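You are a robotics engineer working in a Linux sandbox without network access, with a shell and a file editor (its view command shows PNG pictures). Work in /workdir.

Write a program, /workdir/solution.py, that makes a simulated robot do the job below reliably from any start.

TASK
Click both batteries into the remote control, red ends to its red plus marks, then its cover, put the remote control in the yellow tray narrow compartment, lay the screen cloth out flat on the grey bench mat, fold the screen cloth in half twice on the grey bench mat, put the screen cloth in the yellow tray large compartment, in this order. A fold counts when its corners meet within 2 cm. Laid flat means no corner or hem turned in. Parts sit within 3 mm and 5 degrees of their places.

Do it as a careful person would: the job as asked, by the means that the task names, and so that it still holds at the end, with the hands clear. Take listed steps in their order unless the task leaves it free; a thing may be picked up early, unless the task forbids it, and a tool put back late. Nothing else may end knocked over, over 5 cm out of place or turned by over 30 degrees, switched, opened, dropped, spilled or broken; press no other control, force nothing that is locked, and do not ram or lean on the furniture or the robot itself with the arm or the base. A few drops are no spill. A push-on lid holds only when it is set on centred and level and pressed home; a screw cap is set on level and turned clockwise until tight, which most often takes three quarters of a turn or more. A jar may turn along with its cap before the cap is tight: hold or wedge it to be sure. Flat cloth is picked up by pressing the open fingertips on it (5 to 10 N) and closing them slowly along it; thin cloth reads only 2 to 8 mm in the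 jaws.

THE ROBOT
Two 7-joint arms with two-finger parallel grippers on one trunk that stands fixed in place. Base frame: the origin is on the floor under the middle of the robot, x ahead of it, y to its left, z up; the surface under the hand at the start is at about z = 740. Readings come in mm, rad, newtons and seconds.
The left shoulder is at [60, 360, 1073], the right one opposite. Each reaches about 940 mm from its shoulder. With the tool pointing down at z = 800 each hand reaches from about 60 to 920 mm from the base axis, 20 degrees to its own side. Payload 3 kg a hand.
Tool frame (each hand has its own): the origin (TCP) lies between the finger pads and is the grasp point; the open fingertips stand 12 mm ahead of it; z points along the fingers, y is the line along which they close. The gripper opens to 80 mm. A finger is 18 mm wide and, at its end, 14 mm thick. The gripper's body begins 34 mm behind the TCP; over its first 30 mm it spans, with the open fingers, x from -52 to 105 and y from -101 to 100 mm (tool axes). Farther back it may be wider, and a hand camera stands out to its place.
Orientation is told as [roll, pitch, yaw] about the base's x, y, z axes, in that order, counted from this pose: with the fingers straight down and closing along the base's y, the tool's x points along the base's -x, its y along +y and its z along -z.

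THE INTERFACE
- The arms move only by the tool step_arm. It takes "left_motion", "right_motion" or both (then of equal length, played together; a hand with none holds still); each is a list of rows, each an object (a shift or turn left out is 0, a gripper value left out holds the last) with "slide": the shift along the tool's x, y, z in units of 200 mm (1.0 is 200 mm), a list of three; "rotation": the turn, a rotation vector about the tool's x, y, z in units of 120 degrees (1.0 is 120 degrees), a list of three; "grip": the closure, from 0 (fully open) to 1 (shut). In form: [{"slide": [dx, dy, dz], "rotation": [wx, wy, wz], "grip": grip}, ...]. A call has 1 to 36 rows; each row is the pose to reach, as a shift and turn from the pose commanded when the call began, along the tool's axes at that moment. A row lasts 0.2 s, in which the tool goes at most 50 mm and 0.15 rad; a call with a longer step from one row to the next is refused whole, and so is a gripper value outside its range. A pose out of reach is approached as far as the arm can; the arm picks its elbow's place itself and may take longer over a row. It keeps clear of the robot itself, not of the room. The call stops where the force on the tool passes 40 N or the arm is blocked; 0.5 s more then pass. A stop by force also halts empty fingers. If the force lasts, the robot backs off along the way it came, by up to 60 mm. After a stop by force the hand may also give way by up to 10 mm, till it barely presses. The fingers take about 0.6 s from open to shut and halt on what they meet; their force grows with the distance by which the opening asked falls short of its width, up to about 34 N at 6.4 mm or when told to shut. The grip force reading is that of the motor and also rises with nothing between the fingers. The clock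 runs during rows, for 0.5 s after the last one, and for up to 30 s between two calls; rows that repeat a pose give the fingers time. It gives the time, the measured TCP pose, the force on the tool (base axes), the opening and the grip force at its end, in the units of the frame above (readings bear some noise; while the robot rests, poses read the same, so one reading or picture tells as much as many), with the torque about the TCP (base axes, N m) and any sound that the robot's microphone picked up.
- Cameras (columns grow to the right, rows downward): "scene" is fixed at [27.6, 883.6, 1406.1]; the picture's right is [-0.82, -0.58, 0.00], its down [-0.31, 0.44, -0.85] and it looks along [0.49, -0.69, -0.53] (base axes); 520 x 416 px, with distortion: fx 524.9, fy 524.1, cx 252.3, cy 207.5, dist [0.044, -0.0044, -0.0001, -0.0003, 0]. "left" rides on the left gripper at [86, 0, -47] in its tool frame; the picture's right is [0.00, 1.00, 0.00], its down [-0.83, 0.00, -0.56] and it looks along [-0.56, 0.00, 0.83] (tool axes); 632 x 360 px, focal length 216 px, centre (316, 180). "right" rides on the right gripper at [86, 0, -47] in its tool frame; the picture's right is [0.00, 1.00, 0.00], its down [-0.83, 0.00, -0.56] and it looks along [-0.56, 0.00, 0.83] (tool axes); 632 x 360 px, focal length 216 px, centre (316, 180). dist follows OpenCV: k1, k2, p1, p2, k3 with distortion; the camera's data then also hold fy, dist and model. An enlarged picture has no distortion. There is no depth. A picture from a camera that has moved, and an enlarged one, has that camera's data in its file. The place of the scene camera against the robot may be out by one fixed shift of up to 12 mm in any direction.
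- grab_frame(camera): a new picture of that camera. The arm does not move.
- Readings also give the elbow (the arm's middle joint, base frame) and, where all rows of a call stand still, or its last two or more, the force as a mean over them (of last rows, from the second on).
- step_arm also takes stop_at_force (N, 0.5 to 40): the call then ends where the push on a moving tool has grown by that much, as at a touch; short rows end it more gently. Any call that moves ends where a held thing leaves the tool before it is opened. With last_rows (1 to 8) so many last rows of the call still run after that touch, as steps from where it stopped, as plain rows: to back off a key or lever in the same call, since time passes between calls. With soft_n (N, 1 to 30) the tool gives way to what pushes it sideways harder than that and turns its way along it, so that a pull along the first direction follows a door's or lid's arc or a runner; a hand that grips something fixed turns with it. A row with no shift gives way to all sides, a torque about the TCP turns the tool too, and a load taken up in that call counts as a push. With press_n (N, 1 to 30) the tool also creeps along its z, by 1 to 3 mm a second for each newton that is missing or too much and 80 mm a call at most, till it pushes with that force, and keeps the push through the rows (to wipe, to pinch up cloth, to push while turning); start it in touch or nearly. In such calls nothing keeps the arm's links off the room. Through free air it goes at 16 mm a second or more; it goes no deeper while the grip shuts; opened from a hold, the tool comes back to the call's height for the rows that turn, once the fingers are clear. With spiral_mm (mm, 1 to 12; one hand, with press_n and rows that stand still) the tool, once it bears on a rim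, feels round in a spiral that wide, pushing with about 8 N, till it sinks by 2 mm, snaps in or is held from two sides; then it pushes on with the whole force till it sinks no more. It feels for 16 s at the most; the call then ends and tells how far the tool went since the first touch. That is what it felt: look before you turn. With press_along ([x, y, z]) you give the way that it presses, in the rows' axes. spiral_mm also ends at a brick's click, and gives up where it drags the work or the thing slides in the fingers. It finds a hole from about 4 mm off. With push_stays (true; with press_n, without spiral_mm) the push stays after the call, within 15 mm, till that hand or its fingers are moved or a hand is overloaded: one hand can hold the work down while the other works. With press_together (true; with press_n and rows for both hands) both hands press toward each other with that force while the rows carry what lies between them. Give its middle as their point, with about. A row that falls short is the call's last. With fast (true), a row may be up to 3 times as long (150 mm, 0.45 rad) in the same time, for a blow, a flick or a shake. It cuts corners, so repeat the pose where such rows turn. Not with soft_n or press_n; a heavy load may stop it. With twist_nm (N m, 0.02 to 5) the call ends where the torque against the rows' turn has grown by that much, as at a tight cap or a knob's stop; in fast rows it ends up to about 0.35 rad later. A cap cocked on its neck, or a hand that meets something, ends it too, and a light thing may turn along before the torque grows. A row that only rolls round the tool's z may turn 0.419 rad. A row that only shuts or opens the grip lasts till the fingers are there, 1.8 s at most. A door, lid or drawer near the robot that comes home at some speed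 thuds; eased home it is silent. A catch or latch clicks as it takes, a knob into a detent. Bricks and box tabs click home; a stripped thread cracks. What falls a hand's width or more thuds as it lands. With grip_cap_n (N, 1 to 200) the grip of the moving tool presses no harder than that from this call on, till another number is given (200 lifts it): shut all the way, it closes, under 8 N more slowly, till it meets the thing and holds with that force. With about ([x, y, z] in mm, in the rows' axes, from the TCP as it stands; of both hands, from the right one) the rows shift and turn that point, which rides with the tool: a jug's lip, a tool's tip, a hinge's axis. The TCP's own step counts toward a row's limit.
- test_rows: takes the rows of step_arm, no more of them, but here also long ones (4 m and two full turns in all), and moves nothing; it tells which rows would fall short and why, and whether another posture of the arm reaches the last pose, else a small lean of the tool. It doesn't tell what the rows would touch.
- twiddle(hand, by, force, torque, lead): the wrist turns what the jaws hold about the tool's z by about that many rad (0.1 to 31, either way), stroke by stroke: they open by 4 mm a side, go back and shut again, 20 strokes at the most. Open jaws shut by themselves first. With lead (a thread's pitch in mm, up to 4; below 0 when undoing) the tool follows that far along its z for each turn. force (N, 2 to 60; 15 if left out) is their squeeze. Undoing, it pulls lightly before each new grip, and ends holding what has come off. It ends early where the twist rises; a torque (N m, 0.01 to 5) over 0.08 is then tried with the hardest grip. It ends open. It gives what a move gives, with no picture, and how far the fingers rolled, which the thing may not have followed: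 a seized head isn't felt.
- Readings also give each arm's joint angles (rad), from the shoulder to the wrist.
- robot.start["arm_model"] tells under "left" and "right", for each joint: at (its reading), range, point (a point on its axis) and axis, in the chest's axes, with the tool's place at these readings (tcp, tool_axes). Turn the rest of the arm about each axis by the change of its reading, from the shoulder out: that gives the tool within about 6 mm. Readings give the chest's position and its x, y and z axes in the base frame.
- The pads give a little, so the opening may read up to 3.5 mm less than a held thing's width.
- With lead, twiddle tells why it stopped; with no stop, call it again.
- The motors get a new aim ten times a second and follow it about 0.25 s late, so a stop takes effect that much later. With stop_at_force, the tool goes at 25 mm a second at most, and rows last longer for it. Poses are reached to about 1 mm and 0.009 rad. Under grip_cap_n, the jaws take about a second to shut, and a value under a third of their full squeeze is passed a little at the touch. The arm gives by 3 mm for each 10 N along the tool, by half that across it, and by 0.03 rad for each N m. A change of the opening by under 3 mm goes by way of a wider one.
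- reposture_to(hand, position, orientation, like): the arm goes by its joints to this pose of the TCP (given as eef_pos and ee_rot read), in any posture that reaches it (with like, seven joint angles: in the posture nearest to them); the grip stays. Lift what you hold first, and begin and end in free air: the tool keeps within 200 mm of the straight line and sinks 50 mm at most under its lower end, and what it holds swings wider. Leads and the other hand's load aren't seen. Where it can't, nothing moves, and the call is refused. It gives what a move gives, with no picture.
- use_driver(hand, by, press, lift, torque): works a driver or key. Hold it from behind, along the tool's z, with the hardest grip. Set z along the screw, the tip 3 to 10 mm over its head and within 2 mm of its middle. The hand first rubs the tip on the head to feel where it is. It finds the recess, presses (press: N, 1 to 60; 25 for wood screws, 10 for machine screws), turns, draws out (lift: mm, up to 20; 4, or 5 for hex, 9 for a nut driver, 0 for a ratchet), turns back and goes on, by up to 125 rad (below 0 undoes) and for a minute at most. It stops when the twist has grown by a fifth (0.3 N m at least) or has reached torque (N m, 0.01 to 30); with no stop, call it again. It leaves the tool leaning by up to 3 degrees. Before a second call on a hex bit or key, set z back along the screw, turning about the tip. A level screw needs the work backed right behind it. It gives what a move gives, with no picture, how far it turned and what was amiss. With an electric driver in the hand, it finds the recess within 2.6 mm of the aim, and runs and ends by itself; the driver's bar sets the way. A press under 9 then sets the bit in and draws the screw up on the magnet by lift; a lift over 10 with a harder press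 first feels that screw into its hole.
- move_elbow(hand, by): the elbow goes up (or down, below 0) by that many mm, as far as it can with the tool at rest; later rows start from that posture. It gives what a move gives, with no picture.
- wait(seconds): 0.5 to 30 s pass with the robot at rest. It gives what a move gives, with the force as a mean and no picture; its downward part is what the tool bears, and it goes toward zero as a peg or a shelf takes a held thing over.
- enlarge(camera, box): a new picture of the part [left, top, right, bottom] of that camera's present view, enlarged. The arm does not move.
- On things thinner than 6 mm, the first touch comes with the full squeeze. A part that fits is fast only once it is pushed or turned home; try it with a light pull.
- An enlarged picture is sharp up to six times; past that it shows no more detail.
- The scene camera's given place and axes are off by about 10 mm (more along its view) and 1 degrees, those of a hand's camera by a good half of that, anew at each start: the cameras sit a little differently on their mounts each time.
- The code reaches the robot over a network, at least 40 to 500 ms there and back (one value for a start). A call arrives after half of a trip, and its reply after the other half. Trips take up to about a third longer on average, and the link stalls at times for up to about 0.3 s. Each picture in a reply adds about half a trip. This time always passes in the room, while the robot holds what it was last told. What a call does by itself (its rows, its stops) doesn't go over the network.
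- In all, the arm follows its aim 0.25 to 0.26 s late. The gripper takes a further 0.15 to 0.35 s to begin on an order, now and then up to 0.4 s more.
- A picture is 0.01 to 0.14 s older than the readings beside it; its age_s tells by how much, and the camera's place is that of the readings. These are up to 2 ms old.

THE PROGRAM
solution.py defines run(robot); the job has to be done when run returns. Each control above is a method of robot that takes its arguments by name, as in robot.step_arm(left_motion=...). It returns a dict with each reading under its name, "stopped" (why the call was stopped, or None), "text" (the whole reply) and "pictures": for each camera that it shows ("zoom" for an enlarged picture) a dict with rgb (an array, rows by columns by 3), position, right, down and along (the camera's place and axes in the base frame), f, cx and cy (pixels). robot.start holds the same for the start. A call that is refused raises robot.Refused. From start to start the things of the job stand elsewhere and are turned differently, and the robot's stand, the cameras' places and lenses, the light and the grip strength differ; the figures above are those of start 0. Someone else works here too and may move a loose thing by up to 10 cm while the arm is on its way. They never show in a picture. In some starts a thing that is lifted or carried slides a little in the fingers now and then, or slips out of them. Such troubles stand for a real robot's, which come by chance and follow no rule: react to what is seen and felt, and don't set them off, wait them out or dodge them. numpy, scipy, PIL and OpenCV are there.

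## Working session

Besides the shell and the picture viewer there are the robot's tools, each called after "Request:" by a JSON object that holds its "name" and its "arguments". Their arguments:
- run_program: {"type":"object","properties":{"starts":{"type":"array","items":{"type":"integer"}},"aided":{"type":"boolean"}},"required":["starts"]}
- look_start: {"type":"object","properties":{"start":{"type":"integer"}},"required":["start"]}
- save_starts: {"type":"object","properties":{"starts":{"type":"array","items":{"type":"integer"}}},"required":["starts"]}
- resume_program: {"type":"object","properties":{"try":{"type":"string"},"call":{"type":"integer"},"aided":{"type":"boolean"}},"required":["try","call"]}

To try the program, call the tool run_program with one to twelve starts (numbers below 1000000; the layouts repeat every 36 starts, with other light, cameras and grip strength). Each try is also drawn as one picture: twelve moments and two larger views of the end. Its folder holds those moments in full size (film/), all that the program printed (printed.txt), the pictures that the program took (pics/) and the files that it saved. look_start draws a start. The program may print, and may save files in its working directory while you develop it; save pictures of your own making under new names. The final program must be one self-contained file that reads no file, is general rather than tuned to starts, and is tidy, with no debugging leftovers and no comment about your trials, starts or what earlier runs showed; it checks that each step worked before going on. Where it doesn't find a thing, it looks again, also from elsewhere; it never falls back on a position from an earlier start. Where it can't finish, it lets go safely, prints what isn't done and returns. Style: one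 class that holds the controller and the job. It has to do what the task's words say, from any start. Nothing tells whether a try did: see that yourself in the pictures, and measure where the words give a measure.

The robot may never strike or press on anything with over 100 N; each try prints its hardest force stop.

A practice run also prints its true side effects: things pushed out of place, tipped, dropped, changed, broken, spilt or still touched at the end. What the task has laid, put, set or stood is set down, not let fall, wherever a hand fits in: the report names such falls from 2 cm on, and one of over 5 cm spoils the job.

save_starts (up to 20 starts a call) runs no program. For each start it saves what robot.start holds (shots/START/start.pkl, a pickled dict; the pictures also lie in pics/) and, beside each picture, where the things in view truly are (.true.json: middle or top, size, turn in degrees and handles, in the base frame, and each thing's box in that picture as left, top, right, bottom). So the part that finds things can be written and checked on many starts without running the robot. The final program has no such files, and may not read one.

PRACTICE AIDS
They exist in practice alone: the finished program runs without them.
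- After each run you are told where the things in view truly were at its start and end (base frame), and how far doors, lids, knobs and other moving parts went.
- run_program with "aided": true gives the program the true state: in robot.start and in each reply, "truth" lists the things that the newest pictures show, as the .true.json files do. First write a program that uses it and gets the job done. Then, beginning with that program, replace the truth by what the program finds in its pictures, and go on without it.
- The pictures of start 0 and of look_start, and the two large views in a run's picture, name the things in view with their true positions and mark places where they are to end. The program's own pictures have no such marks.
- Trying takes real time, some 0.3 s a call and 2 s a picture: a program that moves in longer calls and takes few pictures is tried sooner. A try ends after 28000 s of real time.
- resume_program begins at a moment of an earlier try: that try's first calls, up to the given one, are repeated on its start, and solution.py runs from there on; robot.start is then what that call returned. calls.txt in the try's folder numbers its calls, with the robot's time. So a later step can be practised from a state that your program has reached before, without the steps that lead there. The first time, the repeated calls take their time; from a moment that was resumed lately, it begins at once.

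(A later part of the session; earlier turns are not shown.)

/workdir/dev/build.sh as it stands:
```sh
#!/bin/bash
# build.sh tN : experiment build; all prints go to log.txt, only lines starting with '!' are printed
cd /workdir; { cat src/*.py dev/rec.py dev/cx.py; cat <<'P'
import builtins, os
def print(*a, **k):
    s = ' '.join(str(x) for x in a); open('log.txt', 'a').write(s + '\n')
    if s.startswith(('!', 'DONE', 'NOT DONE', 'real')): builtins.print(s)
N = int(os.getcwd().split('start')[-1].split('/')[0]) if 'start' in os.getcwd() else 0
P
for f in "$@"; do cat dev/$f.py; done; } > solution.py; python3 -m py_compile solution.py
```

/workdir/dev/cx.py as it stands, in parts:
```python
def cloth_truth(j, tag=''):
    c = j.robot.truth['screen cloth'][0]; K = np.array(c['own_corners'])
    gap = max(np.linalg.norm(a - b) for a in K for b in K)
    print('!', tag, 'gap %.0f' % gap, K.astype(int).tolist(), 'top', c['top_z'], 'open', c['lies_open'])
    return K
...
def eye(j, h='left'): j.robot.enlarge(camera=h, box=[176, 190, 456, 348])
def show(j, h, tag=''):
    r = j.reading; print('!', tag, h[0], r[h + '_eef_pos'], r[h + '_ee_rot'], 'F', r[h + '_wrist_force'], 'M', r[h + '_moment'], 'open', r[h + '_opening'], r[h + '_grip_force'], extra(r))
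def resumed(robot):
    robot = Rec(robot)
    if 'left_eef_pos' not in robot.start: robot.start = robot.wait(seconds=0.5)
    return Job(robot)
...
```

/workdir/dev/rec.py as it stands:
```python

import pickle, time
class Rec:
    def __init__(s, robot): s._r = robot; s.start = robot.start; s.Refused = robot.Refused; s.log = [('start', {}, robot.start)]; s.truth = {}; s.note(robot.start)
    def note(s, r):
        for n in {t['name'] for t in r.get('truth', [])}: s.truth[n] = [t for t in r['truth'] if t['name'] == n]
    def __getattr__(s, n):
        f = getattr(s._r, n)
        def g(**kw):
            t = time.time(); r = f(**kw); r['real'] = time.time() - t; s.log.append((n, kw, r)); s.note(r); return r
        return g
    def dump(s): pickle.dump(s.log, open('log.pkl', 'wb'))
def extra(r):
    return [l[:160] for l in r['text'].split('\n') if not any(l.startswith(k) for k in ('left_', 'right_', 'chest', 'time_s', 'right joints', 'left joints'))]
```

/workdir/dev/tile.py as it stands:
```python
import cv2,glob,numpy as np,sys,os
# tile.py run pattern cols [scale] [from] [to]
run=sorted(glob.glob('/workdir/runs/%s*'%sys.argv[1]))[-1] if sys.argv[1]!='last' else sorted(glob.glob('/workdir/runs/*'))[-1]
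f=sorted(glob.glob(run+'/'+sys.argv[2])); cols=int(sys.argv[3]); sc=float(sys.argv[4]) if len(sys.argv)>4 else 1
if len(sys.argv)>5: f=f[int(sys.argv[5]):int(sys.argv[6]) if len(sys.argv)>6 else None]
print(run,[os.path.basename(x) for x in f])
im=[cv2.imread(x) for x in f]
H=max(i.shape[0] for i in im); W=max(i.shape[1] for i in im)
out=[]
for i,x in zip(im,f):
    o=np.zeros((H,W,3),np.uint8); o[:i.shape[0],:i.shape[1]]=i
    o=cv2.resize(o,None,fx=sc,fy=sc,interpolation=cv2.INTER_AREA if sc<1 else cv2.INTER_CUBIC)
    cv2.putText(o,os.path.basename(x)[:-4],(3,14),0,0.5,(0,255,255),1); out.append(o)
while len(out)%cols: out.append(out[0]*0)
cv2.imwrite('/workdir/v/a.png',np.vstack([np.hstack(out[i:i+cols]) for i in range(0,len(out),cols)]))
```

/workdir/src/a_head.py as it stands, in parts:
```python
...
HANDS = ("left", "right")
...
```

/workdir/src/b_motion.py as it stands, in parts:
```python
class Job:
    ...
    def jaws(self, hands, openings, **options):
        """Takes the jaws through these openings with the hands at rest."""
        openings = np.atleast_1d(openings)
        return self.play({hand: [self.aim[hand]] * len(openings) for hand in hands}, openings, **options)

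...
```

Request:
{"name": "run_program", "arguments": {"starts": [222,268,315,359,363,407,233,271,312,349,391,431], "aided": true}}

```text
start 222: the program ran to its end; ended at 180 s after 102 calls; force stops 0; side effects: none; picture: runs/046_start222/film.png
truly, at the start (base frame, mm): remote control middle [396.0, -265.0, 761.0], turned 91.0 degrees; battery middle [460.0, -205.0, 755.0], turned 91.0 degrees; battery middle [496.0, -204.0, 755.0], turned -89.0 degrees; battery cover middle [478.0, -315.0, 757.0], turned 85.0 degrees; yellow tray narrow compartment top [565.0, 399.0, 744.0], turned -105.0 degrees; screen cloth middle [483.0, 176.0, 753.0], its own corners [[363.0, 74.0, 741.0], [574.0, 70.0, 741.0], [595.0, 266.0, 743.0], [377.0, 276.0, 742.0]], 43% lying open; grey bench mat top [480.0, 160.0, 740.0], turned 0.0 degrees; yellow tray large compartment top [417.0, 439.0, 744.0], turned -105.0 degrees; red loom middle [570.0, -386.0, 743.0]; yellow loom middle [670.0, -386.0, 743.0]; red plug middle [593.0, -468.0, 745.0], turned -95.0 degrees; red plug middle [547.0, -468.0, 745.0], turned -85.0 degrees; yellow plug middle [647.0, -468.0, 745.0], turned -76.0 degrees; remote board middle [438.0, -265.0, 745.0], turned 1.0 degrees; yellow plug middle [693.0, -468.0, 745.0], turned -109.0 degrees; yellow tray middle [460.0, 428.0, 752.0], turned -105.0 degrees
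truly, at the end (base frame, mm): remote control middle [396.0, -265.0, 761.0], turned 91.0 degrees; battery middle [460.0, -205.0, 755.0], turned 91.0 degrees; battery middle [496.0, -204.0, 755.0], turned -89.0 degrees; battery cover middle [478.0, -315.0, 757.0], turned 85.0 degrees; yellow tray narrow compartment top [565.0, 399.0, 744.0], turned -105.0 degrees; screen cloth middle [481.0, 119.0, 742.0], its own corners [[277.0, 22.0, 741.0], [578.0, -77.0, 741.0], [675.0, 205.0, 744.0], [371.0, 304.0, 742.0]], 97% lying open; grey bench mat top [480.0, 160.0, 740.0], turned 0.0 degrees; yellow tray large compartment top [417.0, 439.0, 744.0], turned -105.0 degrees; screening can middle [700.0, 657.0, 778.0], turned -90.0 degrees; screening can middle [700.0, 705.0, 778.0], turned -90.0 degrees; fuse cap middle [647.0, 670.0, 761.0], turned -90.0 degrees; control knob middle [595.0, 660.0, 756.0], turned -40.0 degrees; smoothing capacitor middle [647.0, 735.0, 778.0], turned -90.0 degrees; screening can middle [700.0, 753.0, 778.0], turned -90.0 degrees; pilot bulb middle [550.0, 660.0, 765.0], turned -90.0 degrees; control knob middle [597.0, 705.0, 756.0], turned -125.0 degrees
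!  pinch 2.1/38 0.0/2
NOT DONE the cloth is not to be found

start 268: the program ran to its end; ended at 150 s after 81 calls; force stops 0; side effects: none; picture: runs/046_start268/film.png
truly, at the start (base frame, mm): remote control middle [453.0, -298.0, 761.0], turned -89.0 degrees; battery middle [389.0, -359.0, 755.0], turned -89.0 degrees; battery middle [353.0, -360.0, 755.0], turned 91.0 degrees; battery cover middle [370.0, -249.0, 757.0], turned -95.0 degrees; yellow tray narrow compartment top [642.0, 380.0, 744.0], turned -102.0 degrees; screen cloth middle [537.0, 122.0, 753.0], its own corners [[411.0, 29.0, 741.0], [620.0, 9.0, 741.0], [655.0, 204.0, 743.0], [439.0, 229.0, 742.0]], 43% lying open; grey bench mat top [480.0, 111.0, 740.0], turned 0.0 degrees; yellow tray large compartment top [492.0, 413.0, 744.0], turned -102.0 degrees; remote board middle [411.0, -299.0, 745.0], turned -179.0 degrees; red loom middle [570.0, -436.0, 743.0]; red plug middle [547.0, -518.0, 745.0], turned -85.0 degrees; yellow tray middle [536.0, 403.0, 752.0], turned -102.0 degrees; red plug middle [593.0, -518.0, 745.0], turned -95.0 degrees; yellow loom middle [670.0, -436.0, 743.0]; yellow plug middle [647.0, -518.0, 745.0], turned -76.0 degrees
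truly, at the end (base frame, mm): remote control middle [453.0, -298.0, 761.0], turned -89.0 degrees; battery middle [389.0, -359.0, 755.0], turned -89.0 degrees; battery middle [353.0, -360.0, 755.0], turned 91.0 degrees; battery cover middle [370.0, -249.0, 757.0], turned -95.0 degrees; yellow tray narrow compartment top [642.0, 380.0, 744.0], turned -102.0 degrees; screen cloth middle [510.0, 110.0, 742.0], its own corners [[318.0, -13.0, 741.0], [631.0, -65.0, 741.0], [698.0, 212.0, 742.0], [386.0, 289.0, 742.0]], 95% lying open; grey bench mat top [480.0, 111.0, 740.0], turned 0.0 degrees; yellow tray large compartment top [492.0, 413.0, 744.0], turned -102.0 degrees; screening can middle [700.0, 607.0, 778.0], turned -90.0 degrees; screening can middle [700.0, 655.0, 778.0], turned -90.0 degrees; fuse cap middle [647.0, 620.0, 761.0], turned -90.0 degrees; control knob middle [595.0, 610.0, 756.0], turned -40.0 degrees; smoothing capacitor middle [647.0, 685.0, 778.0], turned -90.0 degrees; screening can middle [700.0, 703.0, 778.0], turned -90.0 degrees; pilot bulb middle [550.0, 610.0, 765.0], turned -90.0 degrees; control knob middle [597.0, 655.0, 756.0], turned -125.0 degrees
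!  pinch 6.9/3 0.0/23
NOT DONE the cloth is not to be found

start 315: the program ran to its end; ended at 160 s after 97 calls; force stops 0; side effects: none; picture: runs/046_start315/film.png
truly, at the start (base frame, mm): remote control middle [380.0, -349.0, 761.0], turned 174.0 degrees; battery middle [327.0, -279.0, 755.0], turned 174.0 degrees; battery middle [331.0, -243.0, 755.0], turned -6.0 degrees; battery cover middle [439.0, -273.0, 757.0], turned 168.0 degrees; yellow tray narrow compartment top [678.0, 380.0, 744.0], turned -88.0 degrees; screen cloth middle [538.0, 107.0, 753.0], its own corners [[428.0, -6.0, 741.0], [638.0, 8.0, 741.0], [641.0, 206.0, 744.0], [423.0, 196.0, 742.0]], 42% lying open; grey bench mat top [480.0, 111.0, 740.0], turned 0.0 degrees; yellow tray large compartment top [524.0, 375.0, 744.0], turned -88.0 degrees; remote board middle [384.0, -308.0, 745.0], turned 84.0 degrees; red loom middle [570.0, -436.0, 743.0]; yellow loom middle [670.0, -436.0, 743.0]; red plug middle [547.0, -518.0, 745.0], turned -85.0 degrees; red plug middle [593.0, -518.0, 745.0], turned -95.0 degrees; yellow plug middle [647.0, -518.0, 745.0], turned -76.0 degrees; yellow plug middle [693.0, -518.0, 745.0], turned -109.0 degrees; yellow tray middle [569.0, 376.0, 752.0], turned -88.0 degrees
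truly, at the end (base frame, mm): remote control middle [380.0, -349.0, 761.0], turned 174.0 degrees; battery middle [327.0, -279.0, 755.0], turned 174.0 degrees; battery middle [331.0, -243.0, 755.0], turned -6.0 degrees; battery cover middle [439.0, -273.0, 757.0], turned 168.0 degrees; yellow tray narrow compartment top [678.0, 380.0, 744.0], turned -88.0 degrees; screen cloth middle [529.0, 85.0, 742.0], its own corners [[372.0, -84.0, 741.0], [693.0, -50.0, 741.0], [686.0, 225.0, 743.0], [365.0, 231.0, 742.0]], 95% lying open; grey bench mat top [480.0, 111.0, 740.0], turned 0.0 degrees; yellow tray large compartment top [524.0, 375.0, 744.0], turned -88.0 degrees; screening can middle [700.0, 607.0, 778.0], turned -90.0 degrees; screening can middle [700.0, 655.0, 778.0], turned -90.0 degrees; fuse cap middle [647.0, 620.0, 761.0], turned -90.0 degrees; control knob middle [595.0, 610.0, 756.0], turned -40.0 degrees; smoothing capacitor middle [647.0, 685.0, 778.0], turned -90.0 degrees; screening can middle [700.0, 703.0, 778.0], turned -90.0 degrees; remote board middle [384.0, -308.0, 745.0], turned 84.0 degrees; pilot bulb middle [550.0, 610.0, 765.0], turned -90.0 degrees
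!  pinch 2.6/27 0.3/2
NOT DONE the cloth is not to be found

start 359: the program ran to its end; ended at 156 s after 86 calls; force stops 0; side effects: none; picture: runs/046_start359/film.png
truly, at the start (base frame, mm): remote control middle [456.0, -308.0, 761.0], turned -165.0 degrees; battery middle [381.0, -260.0, 755.0], turned -165.0 degrees; battery middle [372.0, -225.0, 755.0], turned 15.0 degrees; battery cover middle [483.0, -216.0, 757.0], turned -171.0 degrees; yellow tray narrow compartment top [591.0, 453.0, 744.0], turned -87.0 degrees; screen cloth middle [539.0, 72.0, 753.0], its own corners [[446.0, -55.0, 741.0], [652.0, -11.0, 741.0], [627.0, 186.0, 744.0], [413.0, 145.0, 742.0]], 43% lying open; grey bench mat top [480.0, 111.0, 740.0], turned 0.0 degrees; yellow tray large compartment top [438.0, 446.0, 744.0], turned -87.0 degrees; red loom middle [570.0, -436.0, 743.0]; yellow loom middle [670.0, -436.0, 743.0]; remote board middle [445.0, -267.0, 745.0], turned 105.0 degrees; red plug middle [593.0, -518.0, 745.0], turned -95.0 degrees; red plug middle [547.0, -518.0, 745.0], turned -85.0 degrees; yellow plug middle [647.0, -518.0, 745.0], turned -76.0 degrees; yellow plug middle [693.0, -518.0, 745.0], turned -109.0 degrees; yellow tray middle [482.0, 448.0, 752.0], turned -87.0 degrees
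truly, at the end (base frame, mm): remote control middle [456.0, -308.0, 761.0], turned -165.0 degrees; battery middle [381.0, -260.0, 755.0], turned -165.0 degrees; battery middle [372.0, -225.0, 755.0], turned 15.0 degrees; battery cover middle [483.0, -216.0, 757.0], turned -171.0 degrees; yellow tray narrow compartment top [591.0, 453.0, 744.0], turned -87.0 degrees; screen cloth middle [532.0, 56.0, 742.0], its own corners [[376.0, -112.0, 741.0], [696.0, -79.0, 741.0], [688.0, 202.0, 742.0], [366.0, 199.0, 742.0]], 96% lying open; grey bench mat top [480.0, 111.0, 740.0], turned 0.0 degrees; yellow tray large compartment top [438.0, 446.0, 744.0], turned -87.0 degrees; screening can middle [700.0, 607.0, 778.0], turned -90.0 degrees; screening can middle [700.0, 655.0, 778.0], turned -90.0 degrees; fuse cap middle [647.0, 620.0, 761.0], turned -90.0 degrees; control knob middle [595.0, 610.0, 756.0], turned -40.0 degrees; red loom middle [570.0, -436.0, 743.0]; red plug middle [547.0, -518.0, 745.0], turned -85.0 degrees; smoothing capacitor middle [647.0, 685.0, 778.0], turned -90.0 degrees; screening can middle [700.0, 703.0, 778.0], turned -90.0 degrees
!  pinch 2.1/36 0.0/15
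NOT DONE the cloth is not to be found

start 363: the program ran to its end; ended at 173 s after 108 calls; force stops 0; side effects: none; picture: runs/046_start363/film.png
truly, at the start (base frame, mm): remote control middle [483.0, -230.0, 761.0], turned -173.0 degrees; battery middle [416.0, -173.0, 755.0], turned -173.0 degrees; battery middle [412.0, -137.0, 755.0], turned 7.0 degrees; battery cover middle [523.0, -142.0, 757.0], turned -179.0 degrees; yellow tray narrow compartment top [622.0, 398.0, 744.0], turned -90.0 degrees; screen cloth middle [527.0, 87.0, 753.0], its own corners [[438.0, -42.0, 741.0], [642.0, 8.0, 741.0], [612.0, 203.0, 744.0], [399.0, 156.0, 742.0]], 43% lying open; grey bench mat top [480.0, 111.0, 740.0], turned 0.0 degrees; yellow tray large compartment top [468.0, 398.0, 744.0], turned -90.0 degrees; remote board middle [478.0, -188.0, 745.0], turned 97.0 degrees; red loom middle [570.0, -436.0, 743.0]; red plug middle [547.0, -518.0, 745.0], turned -85.0 degrees; yellow tray middle [513.0, 398.0, 752.0], turned -90.0 degrees; yellow loom middle [670.0, -436.0, 743.0]; red plug middle [593.0, -518.0, 745.0], turned -95.0 degrees; yellow plug middle [647.0, -518.0, 745.0], turned -76.0 degrees; yellow plug middle [693.0, -518.0, 745.0], turned -109.0 degrees
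truly, at the end (base frame, mm): remote control middle [483.0, -230.0, 761.0], turned -173.0 degrees; battery middle [416.0, -173.0, 755.0], turned -173.0 degrees; battery middle [412.0, -137.0, 755.0], turned 7.0 degrees; battery cover middle [523.0, -142.0, 757.0], turned -179.0 degrees; yellow tray narrow compartment top [622.0, 398.0, 744.0], turned -90.0 degrees; screen cloth middle [529.0, 88.0, 743.0], its own corners [[364.0, -69.0, 741.0], [679.0, -72.0, 741.0], [689.0, 226.0, 743.0], [369.0, 237.0, 742.0]], 95% lying open; grey bench mat top [480.0, 111.0, 740.0], turned 0.0 degrees; yellow tray large compartment top [468.0, 398.0, 744.0], turned -90.0 degrees; screening can middle [700.0, 607.0, 778.0], turned -90.0 degrees; fuse cap middle [647.0, 620.0, 761.0], turned -90.0 degrees; red loom middle [570.0, -436.0, 743.0]; red plug middle [547.0, -518.0, 745.0], turned -85.0 degrees; screening can middle [700.0, 655.0, 778.0], turned -90.0 degrees; control knob middle [595.0, 610.0, 756.0], turned -40.0 degrees; yellow tray middle [513.0, 398.0, 752.0], turned -90.0 degrees; red plug middle [593.0, -518.0, 745.0], turned -95.0 degrees
!  pinch 2.2/37 0.8/2
NOT DONE the cloth is not to be found

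start 407: the program ran to its end; ended at 119 s after 74 calls; force stops 0; side effects: none; picture: runs/046_start407/film.png
truly, at the start (base frame, mm): remote control middle [374.0, -143.0, 761.0], turned -8.0 degrees; battery middle [425.0, -215.0, 755.0], turned -8.0 degrees; battery middle [420.0, -250.0, 755.0], turned 172.0 degrees; battery cover middle [313.0, -217.0, 757.0], turned -14.0 degrees; yellow tray narrow compartment top [600.0, 436.0, 744.0], turned -86.0 degrees; screen cloth middle [495.0, 66.0, 753.0], its own corners [[377.0, -38.0, 741.0], [588.0, -39.0, 741.0], [605.0, 158.0, 744.0], [387.0, 164.0, 742.0]], 43% lying open; grey bench mat top [480.0, 111.0, 740.0], turned 0.0 degrees; yellow tray large compartment top [447.0, 425.0, 744.0], turned -86.0 degrees; remote board middle [368.0, -184.0, 745.0], turned -98.0 degrees; red loom middle [570.0, -436.0, 743.0]; red plug middle [547.0, -518.0, 745.0], turned -85.0 degrees; red plug middle [593.0, -518.0, 745.0], turned -95.0 degrees; yellow loom middle [670.0, -436.0, 743.0]; yellow plug middle [647.0, -518.0, 745.0], turned -76.0 degrees; yellow plug middle [693.0, -518.0, 745.0], turned -109.0 degrees
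truly, at the end (base frame, mm): remote control middle [374.0, -143.0, 761.0], turned -8.0 degrees; battery middle [425.0, -215.0, 755.0], turned -8.0 degrees; battery middle [420.0, -250.0, 755.0], turned 172.0 degrees; battery cover middle [313.0, -217.0, 757.0], turned -14.0 degrees; yellow tray narrow compartment top [600.0, 436.0, 744.0], turned -86.0 degrees; screen cloth middle [504.0, 97.0, 741.0], its own corners [[348.0, -77.0, 741.0], [669.0, -56.0, 741.0], [654.0, 260.0, 742.0], [333.0, 243.0, 742.0]], 100% lying open; grey bench mat top [480.0, 111.0, 740.0], turned 0.0 degrees; yellow tray large compartment top [447.0, 425.0, 744.0], turned -86.0 degrees; red loom middle [570.0, -436.0, 743.0]; red plug middle [547.0, -518.0, 745.0], turned -85.0 degrees; red plug middle [593.0, -518.0, 745.0], turned -95.0 degrees; screening can middle [700.0, 607.0, 778.0], turned -90.0 degrees; yellow tray middle [491.0, 428.0, 752.0], turned -86.0 degrees; yellow plug middle [647.0, -518.0, 745.0], turned -76.0 degrees; yellow loom middle [670.0, -436.0, 743.0]; remote board middle [368.0, -184.0, 745.0], turned -98.0 degrees
NOT DONE the cloth is not to be found

start 233: the program ran to its end; ended at 93 s after 56 calls; force stops 0; side effects: none; picture: runs/046_start233/film.png
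truly, at the start (base frame, mm): remote control middle [503.0, -124.0, 761.0], turned 12.0 degrees; battery middle [576.0, -175.0, 755.0], turned 12.0 degrees; battery middle [583.0, -210.0, 755.0], turned -168.0 degrees; battery cover middle [471.0, -214.0, 757.0], turned 6.0 degrees; yellow tray narrow compartment top [573.0, 455.0, 744.0], turned -108.0 degrees; screen cloth middle [520.0, 158.0, 753.0], its own corners [[434.0, 27.0, 741.0], [637.0, 82.0, 741.0], [602.0, 276.0, 744.0], [390.0, 224.0, 742.0]], 43% lying open; grey bench mat top [480.0, 210.0, 740.0], turned 0.0 degrees; yellow tray large compartment top [427.0, 501.0, 744.0], turned -108.0 degrees; remote board middle [512.0, -165.0, 745.0], turned -78.0 degrees; red loom middle [570.0, -336.0, 743.0]; yellow tray middle [469.0, 488.0, 752.0], turned -108.0 degrees; yellow loom middle [670.0, -336.0, 743.0]; red plug middle [547.0, -418.0, 745.0], turned -85.0 degrees; red plug middle [593.0, -418.0, 745.0], turned -95.0 degrees; yellow plug middle [647.0, -418.0, 745.0], turned -76.0 degrees; yellow plug middle [693.0, -418.0, 745.0], turned -109.0 degrees
truly, at the end (base frame, mm): remote control middle [503.0, -124.0, 761.0], turned 12.0 degrees; battery middle [576.0, -175.0, 755.0], turned 12.0 degrees; battery middle [583.0, -210.0, 755.0], turned -168.0 degrees; battery cover middle [471.0, -214.0, 757.0], turned 6.0 degrees; yellow tray narrow compartment top [573.0, 455.0, 744.0], turned -108.0 degrees; screen cloth middle [470.0, 187.0, 746.0], its own corners [[291.0, 46.0, 741.0], [609.0, 57.0, 741.0], [623.0, 272.0, 744.0], [363.0, 354.0, 742.0]], 77% lying open; grey bench mat top [480.0, 210.0, 740.0], turned 0.0 degrees; yellow tray large compartment top [427.0, 501.0, 744.0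], turned -108.0 degrees; red plug middle [547.0, -418.0, 745.0], turned -85.0 degrees; red plug middle [593.0, -418.0, 745.0], turned -95.0 degrees; red loom middle [570.0, -336.0, 743.0]; yellow plug middle [647.0, -418.0, 745.0], turned -76.0 degrees; yellow tray middle [469.0, 488.0, 752.0], turned -108.0 degrees; screening can middle [700.0, 707.0, 778.0], turned -90.0 degrees; yellow loom middle [670.0, -336.0, 743.0]; yellow plug middle [693.0, -418.0, 745.0], turned -109.0 degrees
NOT DONE the cloth is not to be found

start 271: the program ran to its end; ended at 160 s after 82 calls; force stops 0; side effects: none; picture: runs/046_start271/film.png
truly, at the start (base frame, mm): remote control middle [487.0, -283.0, 761.0], turned 162.0 degrees; battery middle [451.0, -203.0, 755.0], turned 162.0 degrees; battery middle [462.0, -169.0, 755.0], turned -18.0 degrees; battery cover middle [560.0, -221.0, 757.0], turned 156.0 degrees; yellow tray narrow compartment top [640.0, 424.0, 744.0], turned -73.0 degrees; screen cloth middle [456.0, 85.0, 753.0], its own corners [[388.0, -57.0, 741.0], [583.0, 24.0, 741.0], [522.0, 212.0, 743.0], [319.0, 133.0, 742.0]], 43% lying open; grey bench mat top [480.0, 111.0, 740.0], turned 0.0 degrees; yellow tray large compartment top [493.0, 378.0, 744.0], turned -73.0 degrees; red loom middle [570.0, -436.0, 743.0]; yellow loom middle [670.0, -436.0, 743.0]; remote board middle [500.0, -243.0, 745.0], turned 72.0 degrees; red plug middle [593.0, -518.0, 745.0], turned -95.0 degrees; red plug middle [547.0, -518.0, 745.0], turned -85.0 degrees; yellow plug middle [647.0, -518.0, 745.0], turned -76.0 degrees; yellow tray middle [536.0, 391.0, 752.0], turned -73.0 degrees; yellow plug middle [693.0, -518.0, 745.0],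 turned -109.0 degrees
truly, at the end (base frame, mm): remote control middle [487.0, -283.0, 761.0], turned 162.0 degrees; battery middle [451.0, -203.0, 755.0], turned 162.0 degrees; battery middle [462.0, -169.0, 755.0], turned -18.0 degrees; battery cover middle [560.0, -221.0, 757.0], turned 156.0 degrees; yellow tray narrow compartment top [640.0, 424.0, 744.0], turned -73.0 degrees; screen cloth middle [478.0, 68.0, 742.0], its own corners [[348.0, -120.0, 741.0], [655.0, -54.0, 741.0], [612.0, 234.0, 746.0], [296.0, 186.0, 742.0]], 97% lying open; grey bench mat top [480.0, 111.0, 740.0], turned 0.0 degrees; yellow tray large compartment top [493.0, 378.0, 744.0], turned -73.0 degrees; screening can middle [700.0, 607.0, 778.0], turned -90.0 degrees; screening can middle [700.0, 655.0, 778.0], turned -90.0 degrees; fuse cap middle [647.0, 620.0, 761.0], turned -90.0 degrees; control knob middle [595.0, 610.0, 756.0], turned -40.0 degrees; smoothing capacitor middle [647.0, 685.0, 778.0], turned -90.0 degrees; pilot bulb middle [550.0, 610.0, 765.0], turned -90.0 degrees; screening can middle [700.0, 703.0, 778.0], turned -90.0 degrees; control knob middle [597.0, 655.0, 756.0], turned -125.0 degrees
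!  pinch 5.1/4 0.3/19
NOT DONE the cloth is not to be found

start 312: the program ran to its end; ended at 140 s after 80 calls; force stops 0; side effects: none; picture: runs/046_start312/film.png
truly, at the start (base frame, mm): remote control middle [476.0, -255.0, 761.0], turned -164.0 degrees; battery middle [400.0, -210.0, 755.0], turned -164.0 degrees; battery middle [390.0, -175.0, 755.0], turned 16.0 degrees; battery cover middle [501.0, -162.0, 757.0], turned -170.0 degrees; yellow tray narrow compartment top [651.0, 422.0, 744.0], turned -82.0 degrees; screen cloth middle [471.0, 96.0, 753.0], its own corners [[372.0, -26.0, 741.0], [580.0, 7.0, 741.0], [565.0, 205.0, 743.0], [349.0, 175.0, 742.0]], 43% lying open; grey bench mat top [480.0, 111.0, 740.0], turned 0.0 degrees; yellow tray large compartment top [499.0, 400.0, 744.0], turned -82.0 degrees; red loom middle [570.0, -436.0, 743.0]; remote board middle [464.0, -215.0, 745.0], turned 106.0 degrees; red plug middle [547.0, -518.0, 745.0], turned -85.0 degrees; yellow loom middle [670.0, -436.0, 743.0]; red plug middle [593.0, -518.0, 745.0], turned -95.0 degrees; yellow plug middle [647.0, -518.0, 745.0], turned -76.0 degrees; yellow plug middle [693.0, -518.0, 745.0], turned -109.0 degrees; yellow tray middle [544.0, 406.0, 752.0], turned -82.0 degrees
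truly, at the end (base frame, mm): remote control middle [476.0, -255.0, 761.0], turned -164.0 degrees; battery middle [400.0, -210.0, 755.0], turned -164.0 degrees; battery middle [390.0, -175.0, 755.0], turned 16.0 degrees; battery cover middle [501.0, -162.0, 757.0], turned -170.0 degrees; yellow tray narrow compartment top [651.0, 422.0, 744.0], turned -82.0 degrees; screen cloth middle [494.0, 87.0, 742.0], its own corners [[352.0, -90.0, 741.0], [664.0, -45.0, 741.0], [637.0, 243.0, 743.0], [317.0, 218.0, 742.0]], 96% lying open; grey bench mat top [480.0, 111.0, 740.0], turned 0.0 degrees; yellow tray large compartment top [499.0, 400.0, 744.0], turned -82.0 degrees; screening can middle [700.0, 607.0, 778.0], turned -90.0 degrees; screening can middle [700.0, 655.0, 778.0], turned -90.0 degrees; fuse cap middle [647.0, 620.0, 761.0], turned -90.0 degrees; control knob middle [595.0, 610.0, 756.0], turned -40.0 degrees; smoothing capacitor middle [647.0, 685.0, 778.0], turned -90.0 degrees; screening can middle [700.0, 703.0, 778.0], turned -90.0 degrees; pilot bulb middle [550.0, 610.0, 765.0], turned -90.0 degrees; control knob middle [597.0, 655.0, 756.0], turned -125.0 degrees
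!  pinch 2.3/33 0.0/13
NOT DONE the cloth is not to be found

start 349: the program ran to its end; ended at 121 s after 73 calls; force stops 0; side effects: none; picture: runs/046_start349/film.png
truly, at the start (base frame, mm): remote control middle [434.0, -270.0, 761.0], turned 153.0 degrees; battery middle [410.0, -185.0, 755.0], turned 153.0 degrees; battery middle [426.0, -153.0, 755.0], turned -27.0 degrees; battery cover middle [516.0, -219.0, 757.0], turned 147.0 degrees; yellow tray narrow compartment top [562.0, 429.0, 744.0], turned -83.0 degrees; screen cloth middle [503.0, 58.0, 753.0], its own corners [[430.0, -82.0, 741.0], [627.0, -7.0, 741.0], [572.0, 183.0, 744.0], [367.0, 110.0, 742.0]], 43% lying open; grey bench mat top [480.0, 111.0, 740.0], turned 0.0 degrees; yellow tray large compartment top [410.0, 409.0, 744.0], turned -83.0 degrees; remote board middle [453.0, -232.0, 745.0], turned 63.0 degrees; red loom middle [570.0, -436.0, 743.0]; yellow loom middle [670.0, -436.0, 743.0]; red plug middle [547.0, -518.0, 745.0], turned -85.0 degrees; red plug middle [593.0, -518.0, 745.0], turned -95.0 degrees; yellow plug middle [647.0, -518.0, 745.0], turned -76.0 degrees; yellow plug middle [693.0, -518.0, 745.0], turned -109.0 degrees; yellow tray middle [454.0, 415.0, 752.0], turned -83.0 degrees
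truly, at the end (base frame, mm): remote control middle [434.0, -270.0, 761.0], turned 153.0 degrees; battery middle [410.0, -185.0, 755.0], turned 153.0 degrees; battery middle [426.0, -153.0, 755.0], turned -27.0 degrees; battery cover middle [516.0, -219.0, 757.0], turned 147.0 degrees; yellow tray narrow compartment top [562.0, 429.0, 744.0], turned -83.0 degrees; screen cloth middle [486.0, 94.0, 741.0], its own corners [[349.0, -96.0, 741.0], [664.0, -40.0, 741.0], [620.0, 269.0, 744.0], [305.0, 218.0, 742.0]], 100% lying open; grey bench mat top [480.0, 111.0, 740.0], turned 0.0 degrees; yellow tray large compartment top [410.0, 409.0, 744.0], turned -83.0 degrees; screening can middle [700.0, 607.0, 778.0], turned -90.0 degrees; screening can middle [700.0, 655.0, 778.0], turned -90.0 degrees; fuse cap middle [647.0, 620.0, 761.0], turned -90.0 degrees; red loom middle [570.0, -436.0, 743.0]; red plug middle [547.0, -518.0, 745.0], turned -85.0 degrees; control knob middle [595.0, 610.0, 756.0], turned -40.0 degrees; screening can middle [700.0, 703.0, 778.0], turned -90.0 degrees; smoothing capacitor middle [647.0, 685.0, 778.0], turned -90.0 degrees
NOT DONE the cloth is not to be found

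start 391: the program ran to its end; ended at 100 s after 57 calls; force stops 0; side effects: none; picture: runs/046_start391/film.png
truly, at the start (base frame, mm): remote control middle [446.0, -407.0, 761.0], turned -122.0 degrees; battery middle [360.0, -424.0, 755.0], turned -122.0 degrees; battery middle [329.0, -404.0, 755.0], turned 58.0 degrees; battery cover middle [404.0, -321.0, 757.0], turned -128.0 degrees; yellow tray narrow compartment top [628.0, 348.0, 744.0], turned -70.0 degrees; screen cloth middle [531.0, -23.0, 753.0], its own corners [[419.0, -133.0, 741.0], [629.0, -123.0, 741.0], [636.0, 75.0, 744.0], [418.0, 70.0, 742.0]], 44% lying open; grey bench mat top [480.0, 10.0, 740.0], turned 0.0 degrees; yellow tray large compartment top [485.0, 295.0, 744.0], turned -70.0 degrees; remote board middle [411.0, -385.0, 745.0], turned 148.0 degrees; red loom middle [570.0, -536.0, 743.0]; red plug middle [547.0, -618.0, 745.0], turned -85.0 degrees; red plug middle [593.0, -618.0, 745.0], turned -95.0 degrees; yellow loom middle [670.0, -536.0, 743.0]; yellow plug middle [647.0, -618.0, 745.0], turned -76.0 degrees
truly, at the end (base frame, mm): remote control middle [446.0, -407.0, 761.0], turned -122.0 degrees; battery middle [360.0, -424.0, 755.0], turned -122.0 degrees; battery middle [329.0, -404.0, 755.0], turned 58.0 degrees; battery cover middle [404.0, -321.0, 757.0], turned -128.0 degrees; yellow tray narrow compartment top [628.0, 348.0, 744.0], turned -70.0 degrees; screen cloth middle [470.0, -30.0, 746.0], its own corners [[375.0, -230.0, 741.0], [635.0, -116.0, 741.0], [593.0, 100.0, 744.0], [276.0, 72.0, 742.0]], 81% lying open; grey bench mat top [480.0, 10.0, 740.0], turned 0.0 degrees; yellow tray large compartment top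 [485.0, 295.0, 744.0], turned -70.0 degrees; screening can middle [700.0, 507.0, 778.0], turned -90.0 degrees; remote board middle [411.0, -385.0, 745.0], turned 148.0 degrees; screening can middle [700.0, 555.0, 778.0], turned -90.0 degrees; fuse cap middle [647.0, 520.0, 761.0], turned -90.0 degrees; red loom middle [570.0, -536.0, 743.0]; control knob middle [595.0, 510.0, 756.0], turned -40.0 degrees; screening can middle [700.0, 603.0, 778.0], turned -90.0 degrees; smoothing capacitor middle [647.0, 585.0, 778.0], turned -90.0 degrees
NOT DONE the cloth is not to be found

start 431: the program ran to its end; ended at 248 s after 122 calls; force stops 0; side effects: none; picture: runs/046_start431/film.png
truly, at the start (base frame, mm): remote control middle [456.0, -308.0, 761.0], turned -165.0 degrees; battery middle [381.0, -260.0, 755.0], turned -165.0 degrees; battery middle [372.0, -225.0, 755.0], turned 15.0 degrees; battery cover middle [483.0, -216.0, 757.0], turned -171.0 degrees; yellow tray narrow compartment top [591.0, 453.0, 744.0], turned -87.0 degrees; screen cloth middle [539.0, 72.0, 753.0], its own corners [[446.0, -55.0, 741.0], [652.0, -11.0, 741.0], [627.0, 186.0, 744.0], [413.0, 145.0, 742.0]], 43% lying open; grey bench mat top [480.0, 111.0, 740.0], turned 0.0 degrees; yellow tray large compartment top [438.0, 446.0, 744.0], turned -87.0 degrees; red loom middle [570.0, -436.0, 743.0]; red plug middle [547.0, -518.0, 745.0], turned -85.0 degrees; remote board middle [445.0, -267.0, 745.0], turned 105.0 degrees; red plug middle [593.0, -518.0, 745.0], turned -95.0 degrees; yellow loom middle [670.0, -436.0, 743.0]; yellow plug middle [647.0, -518.0, 745.0], turned -76.0 degrees; yellow plug middle [693.0, -518.0, 745.0], turned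 -109.0 degrees
truly, at the end (base frame, mm): remote control middle [456.0, -308.0, 761.0], turned -165.0 degrees; battery middle [381.0, -260.0, 755.0], turned -165.0 degrees; battery middle [372.0, -225.0, 755.0], turned 15.0 degrees; battery cover middle [483.0, -216.0, 757.0], turned -171.0 degrees; yellow tray narrow compartment top [591.0, 453.0, 744.0], turned -87.0 degrees; screen cloth middle [443.0, 378.0, 749.0], its own corners [[516.0, 228.0, 743.0], [487.0, 533.0, 748.0], [517.0, 532.0, 745.0], [533.0, 225.0, 741.0]], 53% lying open; grey bench mat top [480.0, 111.0, 740.0], turned 0.0 degrees; yellow tray large compartment top [438.0, 446.0, 744.0], turned -87.0 degrees; yellow tray middle [482.0, 448.0, 752.0], turned -87.0 degrees; pilot bulb middle [550.0, 610.0, 765.0], turned -90.0 degrees; control knob middle [595.0, 610.0, 756.0], turned -40.0 degrees; fuse cap middle [647.0, 620.0, 761.0], turned -90.0 degrees; screening can middle [700.0, 607.0, 778.0], turned -90.0 degrees; red loom middle [570.0, -436.0, 743.0]; red plug middle [547.0, -518.0, 745.0], turned -85.0 degrees; remote board middle [445.0, -267.0, 745.0], turned 105.0 degrees
!  pinch 2.6/21 2.5/21
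! strip bottom-top near (5 -22) far (3 -31) size [318. 173.]
! margin 0.0 middle width 179.7
!  pinch 9.0/21 0.1/17
! quarter (320 2) (326 -31) (5 -25) max 327 size [310. 171.]
!  pinch 7.8/19
! tray (306 19) (304 -11) (-4 -17) max 311 size [304. 175.]
DONE [  3. -68.] 452
```

```bash
cd /workdir; for s in 222 268 359 407 233 349 391 431; do echo "## $s"; grep -vE "^  (mat|board|lens)" runs/046_start$s/log.txt | cut -c1-130; done; ls runs/046_start359/ runs/046_start359/pics | tr '\n' ' '; cat runs/046_start359/calls.txt | tr '\n' ';' | cut -c600-1900
```

```text
## 222
 site 25 [470. 120.] -16
  flat 0.407 [213.1 193.8] [ 84. 149.  46. 112.] 0.43
  flat 0.75 [298.6 280.9] [ 6.  9. 44. 88.] 0.79
  flat 0.924 [307.3 306.4] [ 7. 23.  5. 10.] 0.97
  flat 0.957 [313.5 311.4] [ 8.  3. 10.  6.] 1.0
!  pinch 2.1/38 0.0/2
NOT DONE the cloth is not to be found
## 268
 site 29 [495. 110.] -12
  flat 0.401 [212.1 192.2] [ 43.  92.  99. 115.] 0.43
  flat 0.797 [299.5 289.9] [39. 84.  8.  2.] 0.85
  flat 0.933 [312.9 303.6] [ 8. 13. 13. 11.] 1.0
!  pinch 6.9/3 0.0/23
NOT DONE the cloth is not to be found
## 359
 site 29 [520.  55.] 2
  flat 0.403 [213.  192.4] [61. 95. 89. 98.] 0.43
  flat 0.739 [294.6 274.7] [52. 96.  8.  0.] 0.79
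  flat 0.933 [312.8 303.4] [ 4.  9. 12.  8.] 0.99
!  pinch 2.1/36 0.0/15
NOT DONE the cloth is not to be found
## 407
 site 26 [505.  92.] 4
  flat 0.406 [213.9 193.5] [114.  89.  95.  46.] 0.43
  flat 0.747 [292.2 289.2] [ 4.  3. 93. 46.] 0.78
NOT DONE the cloth is not to be found
## 233
 site 26 [490. 160.] -16
  flat 0.405 [212.8 192.9] [ 86. 127. 136. 146.] 0.43
NOT DONE the cloth is not to be found
## 349
 site 25 [495.  85.] 8
  flat 0.404 [213.2 192.8] [102.  68. 124.  74.] 0.43
  flat 0.714 [292.8 271.1] [  3.   6. 128.  73.] 0.76
NOT DONE the cloth is not to be found
## 391
 site 29 [482. -22.] 20
  flat 0.397 [209.3 191.1] [122.  60. 143. 104.] 0.44
NOT DONE the cloth is not to be found
## 431
 site 29 [520.  80.] 2
  flat 0.404 [212.5 192.7] [ 77.  73. 109.  88.] 0.43
  flat 0.755 [299.4 276.9] [72. 74.  6.  3.] 0.8
  flat 0.755 [298.7 277.5] [73. 73.  6.  3.] 0.8
  flat 0.931 [309.9 307.1] [17. 11. 12.  6.] 0.98
!  pinch 2.6/21 2.5/21
  laid [2.6, 2.5] []
! strip bottom-top near (5 -22) far (3 -31) size [318. 173.]
  rise 0.006 5.0 0.003
! margin 0.0 middle width 179.7
!  pinch 9.0/21 0.1/17
! quarter (320 2) (326 -31) (5 -25) max 327 size [310. 171.]
!  pinch 7.8/19
  turned 4.6
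  carried 4.8 []
! tray (306 19) (304 -11) (-4 -17) max 311 size [304. 175.]
DONE [  3. -68.] 452
runs/046_start359/: calls.txt film film.png log.txt pics printed.txt solution.py views.pkl  runs/046_start359/pics: 000_left.json 000_left.png 000_right.json 000_right.png 000_scene.json 000_scene.png 002_left.json 002_left.png 003_right.json 003_right.png 004_zoom.json 004_zoom.png 008_zoom.json 008_zoom.png 010_zoom.json 010_zoom.png 013_zoom.json 013_zoom.png 015_zoom.json 015_zoom.png 018_zoom.json 018_zoom.png 022_zoom.json 022_zoom.png 027_zoom.json 027_zoom.png 030_zoom.json 030_zoom.png 032_zoom.json 032_zoom.png 035_zoom.json 035_zoom.png 037_zoom.json 037_zoom.png 042_zoom.json 042_zoom.png 055_zoom.json 055_zoom.png 058_zoom.json 058_zoom.png 074_zoom.json 074_zoom.png 076_zoom.json 076_zoom.png 090_zoom.json 090_zoom.png 092_zoom.json 092_zoom.png 094_zoom.json 094_zoom.png 098_zoom.json 098_zoom.png 102_zoom.json 102_zoom.png 106_zoom.json 106_zoom.png 110_zoom.json 110_zoom.png arm;34 54.2 s enlarge;35 57.8 s step_arm;36 59.5 s step_arm;37 60.8 s step_arm;38 62.9 s step_arm;39 64.2 s step_arm;40 65.0 s step_arm;41 68.3 s step_arm;42 69.2 s step_arm;43 71.7 s step_arm;44 71.8 s enlarge;45 74.8 s step_arm;46 75.0 s enlarge;47 78.7 s step_arm;48 80.3 s step_arm;49 82.1 s step_arm;50 83.4 s step_arm;51 85.4 s step_arm;52 86.5 s step_arm;53 87.4 s step_arm;54 90.8 s step_arm;55 91.7 s step_arm;56 94.9 s step_arm;57 96.2 s step_arm;58 96.3 s enlarge;59 97.6 s step_arm;60 97.7 s enlarge;61 101.8 s step_arm;62 103.9 s step_arm;63 105.3 s step_arm;64 108.7 s step_arm;65 115.7 s step_arm;66 117.7 s step_arm;67 118.9 s step_arm;68 122.2 s step_arm;69 124.0 s step_arm;70 124.2 s enlarge;71 125.7 s step_arm;72 125.8 s enlarge;73 126.8 s step_arm;74 127.0 s enlarge;75 130.8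 s step_arm;76 134.1 s step_arm;77 134.3 s enlarge;78 137.8 s step_arm;79 141.0 s step_arm;80 141.1 s enlarge;81 145.2 s step_arm;82 148.5 s step_arm;83 148.7 s enlarge;84 152.6 s step_arm;85 155.3 s step_arm;86 155.5 s enlarge;
```

```bash
cd /workdir; python3 - <<'E'
import glob,cv2,numpy as np
ims=[]
for s in (407,233,349,391):
    f=sorted(glob.glob(f'runs/046_start{s}/pics/*zoom.png'))[-9:-5]
    for x in f:
        i=cv2.resize(cv2.imread(x),(380,216)); cv2.putText(i,f'{s} '+x[-12:-9],(3,14),0,0.5,(0,255,255),1); ims.append(i)
cv2.imwrite('v/a.png',np.vstack([np.hstack(ims[i:i+4]) for i in range(0,16,4)]))
E
```

```text
(no output)
```

View /workdir/v/a.png

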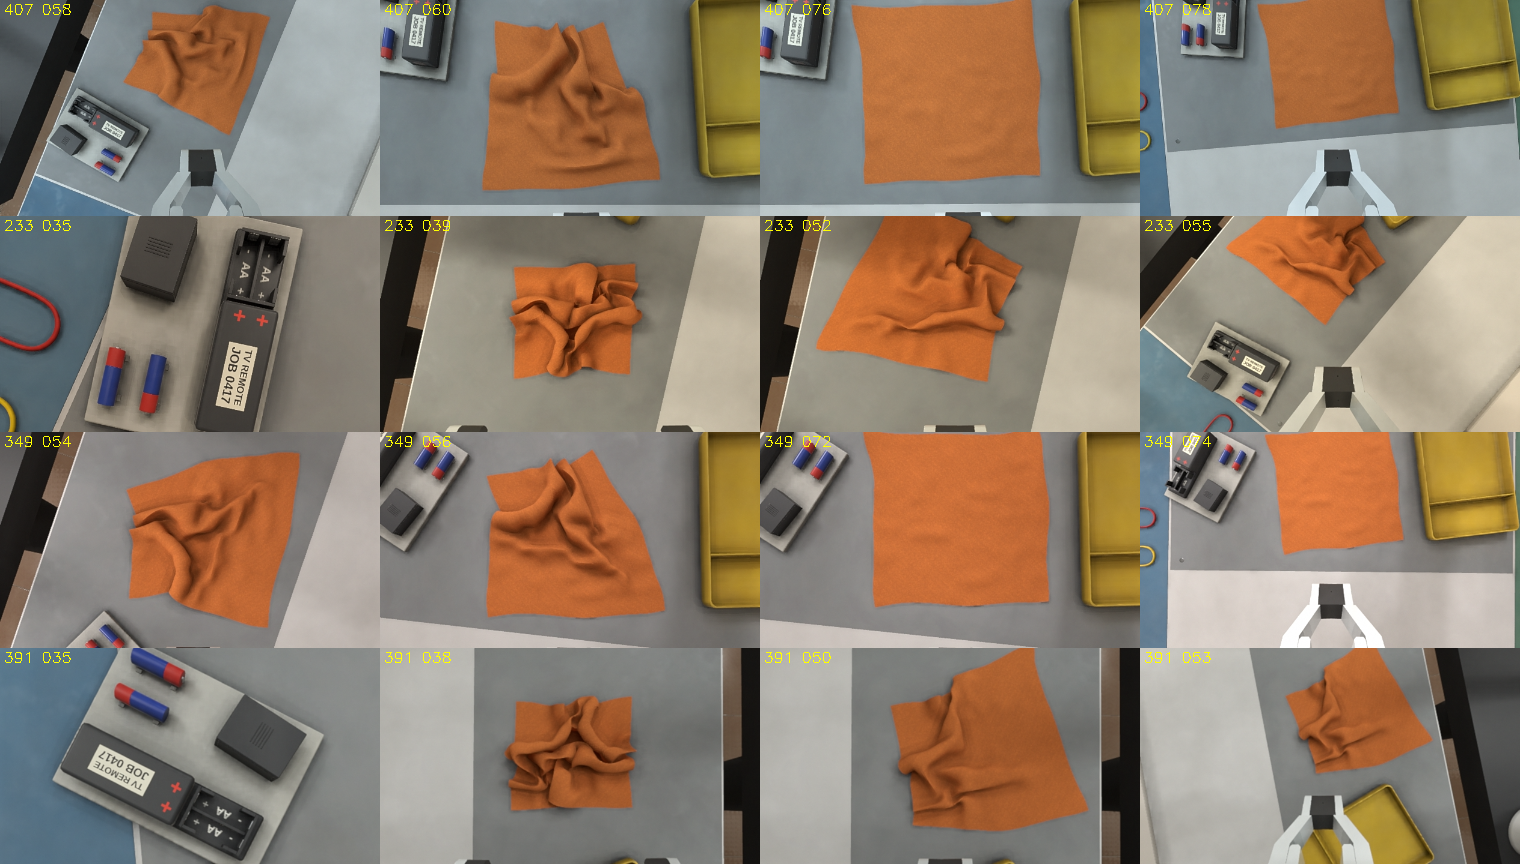

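```bash
cd /workdir; cat > dev/p2.py <<'E'
V = {}
def run(robot):
    j = resumed(robot); H = list(HANDS)
    def st(tag):
        for h in H: show(j, h, tag)
    st('before'); j.jaws(H, [44] * 4, press_n=7, grip_cap_n=30); st('pressed'); eye(j, 'left'); eye(j, 'right'); cloth_truth(j)
    j.jaws(H, [33] * 2, press_n=7); st('33'); eye(j, 'left'); eye(j, 'right')
    j.jaws(H, [20] * 2, press_n=7); st('20'); eye(j, 'left'); eye(j, 'right')
    j.jaws(H, [0] * 6, press_n=7); st('0'); eye(j, 'left'); eye(j, 'right')
E
dev/build.sh p2
```

```text
(no output)
```

Request:
{"name": "resume_program", "arguments": {"try": "046_start359", "call": 63, "aided": true}}

```text
start 359: the program ran to its end; ended at 120 s after 12 calls; force stops 0; side effects: screen cloth is still touched; picture: runs/047_start359/film.png
truly, at the start (base frame, mm): remote control middle [456.0, -308.0, 761.0], turned -165.0 degrees; battery middle [381.0, -260.0, 755.0], turned -165.0 degrees; battery middle [372.0, -225.0, 755.0], turned 15.0 degrees; battery cover middle [483.0, -216.0, 757.0], turned -171.0 degrees; yellow tray narrow compartment top [591.0, 453.0, 744.0], turned -87.0 degrees; screen cloth middle [539.0, 72.0, 753.0], its own corners [[446.0, -55.0, 741.0], [652.0, -11.0, 741.0], [627.0, 186.0, 744.0], [413.0, 145.0, 742.0]], 43% lying open; grey bench mat top [480.0, 111.0, 740.0], turned 0.0 degrees; yellow tray large compartment top [438.0, 446.0, 744.0], turned -87.0 degrees; red loom middle [570.0, -436.0, 743.0]; yellow loom middle [670.0, -436.0, 743.0]; remote board middle [445.0, -267.0, 745.0], turned 105.0 degrees; red plug middle [593.0, -518.0, 745.0], turned -95.0 degrees; red plug middle [547.0, -518.0, 745.0], turned -85.0 degrees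; yellow plug middle [647.0, -518.0, 745.0], turned -76.0 degrees; yellow plug middle [693.0, -518.0, 745.0], turned -109.0 degrees; yellow tray middle [482.0, 448.0, 752.0], turned -87.0 degrees
truly, at the end (base frame, mm): remote control middle [456.0, -308.0, 761.0], turned -165.0 degrees; battery middle [372.0, -225.0, 755.0], turned 15.0 degrees; battery cover middle [483.0, -216.0, 757.0], turned -171.0 degrees; yellow tray narrow compartment top [591.0, 453.0, 744.0], turned -87.0 degrees; screen cloth middle [532.0, 59.0, 742.0], its own corners [[376.0, -110.0, 741.0], [697.0, -67.0, 741.0], [688.0, 201.0, 742.0], [366.0, 199.0, 742.0]], 94% lying open; grey bench mat top [480.0, 111.0, 740.0], turned 0.0 degrees; yellow tray large compartment top [438.0, 446.0, 744.0], turned -87.0 degrees; remote board middle [445.0, -267.0, 745.0], turned 105.0 degrees; yellow tray middle [482.0, 448.0, 752.0], turned -87.0 degrees
! before l [668.8, 57.2, 754.5] [-0.002, 0.004, 0.05] F [-2.5, 2.5, 7.3] M [-0.14, 0.01, -0.08] open 43.8 0.1 []
! before r [385.9, 38.5, 754.0] [-0.002, 0.002, 0.056] F [-0.7, -1.1, 5.2] M [0.09, 0.03, -0.01] open 43.8 0.1 []
! pressed l [668.8, 57.2, 754.5] [-0.002, 0.004, 0.05] F [-1.4, 1.6, 7.1] M [-0.13, 0.02, -0.04] open 43.8 0.0 []
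! pressed r [386.0, 38.7, 754.0] [-0.002, 0.002, 0.056] F [-1.6, -2.2, 6.6] M [0.03, -0.01, 0.01] open 43.8 0.0 []
!  gap 454 [[372, -113, 741], [695, -85, 741], [680, 220, 742], [360, 200, 742]] top 750.0 open 0.99
! 33 l [669.3, 55.8, 754.5] [0.002, -0.004, 0.056] F [-0.9, -1.2, 7.7] M [-0.17, -0.01, -0.01] open 33.2 0.4 []
! 33 r [386.1, 38.4, 754.0] [0.004, -0.004, 0.058] F [0.3, 0.1, 7.8] M [-0.07, 0.0, 0.02] open 32.2 1.6 []
! 20 l [669.0, 56.7, 754.5] [0.001, -0.002, 0.054] F [0.2, -1.1, 6.0] M [-0.09, 0.0, -0.01] open 19.3 0.6 []
! 20 r [386.0, 39.2, 753.9] [-0.004, -0.004, 0.056] F [-0.1, -0.4, 7.0] M [0.01, -0.06, 0.02] open 19.9 0.8 []
! 0 l [669.0, 57.1, 754.5] [0.002, -0.005, 0.058] F [0.1, -0.9, 6.5] M [-0.07, 0.02, 0.03] open 2.5 36.2 []
! 0 r [386.5, 38.4, 753.8] [0.004, -0.002, 0.057] F [-0.6, -0.5, 6.7] M [0.01, -0.01, -0.01] open 0.0 8.9 []
```

```bash
cd /workdir; python3 dev/tile.py last 'pics/*zoom.png' 4 0.6 -8
```

```text
/workdir/runs/047_start359 ['083_zoom.png', '084_zoom.png', '087_zoom.png', '088_zoom.png', '090_zoom.png', '091_zoom.png', '094_zoom.png', '095_zoom.png']
```

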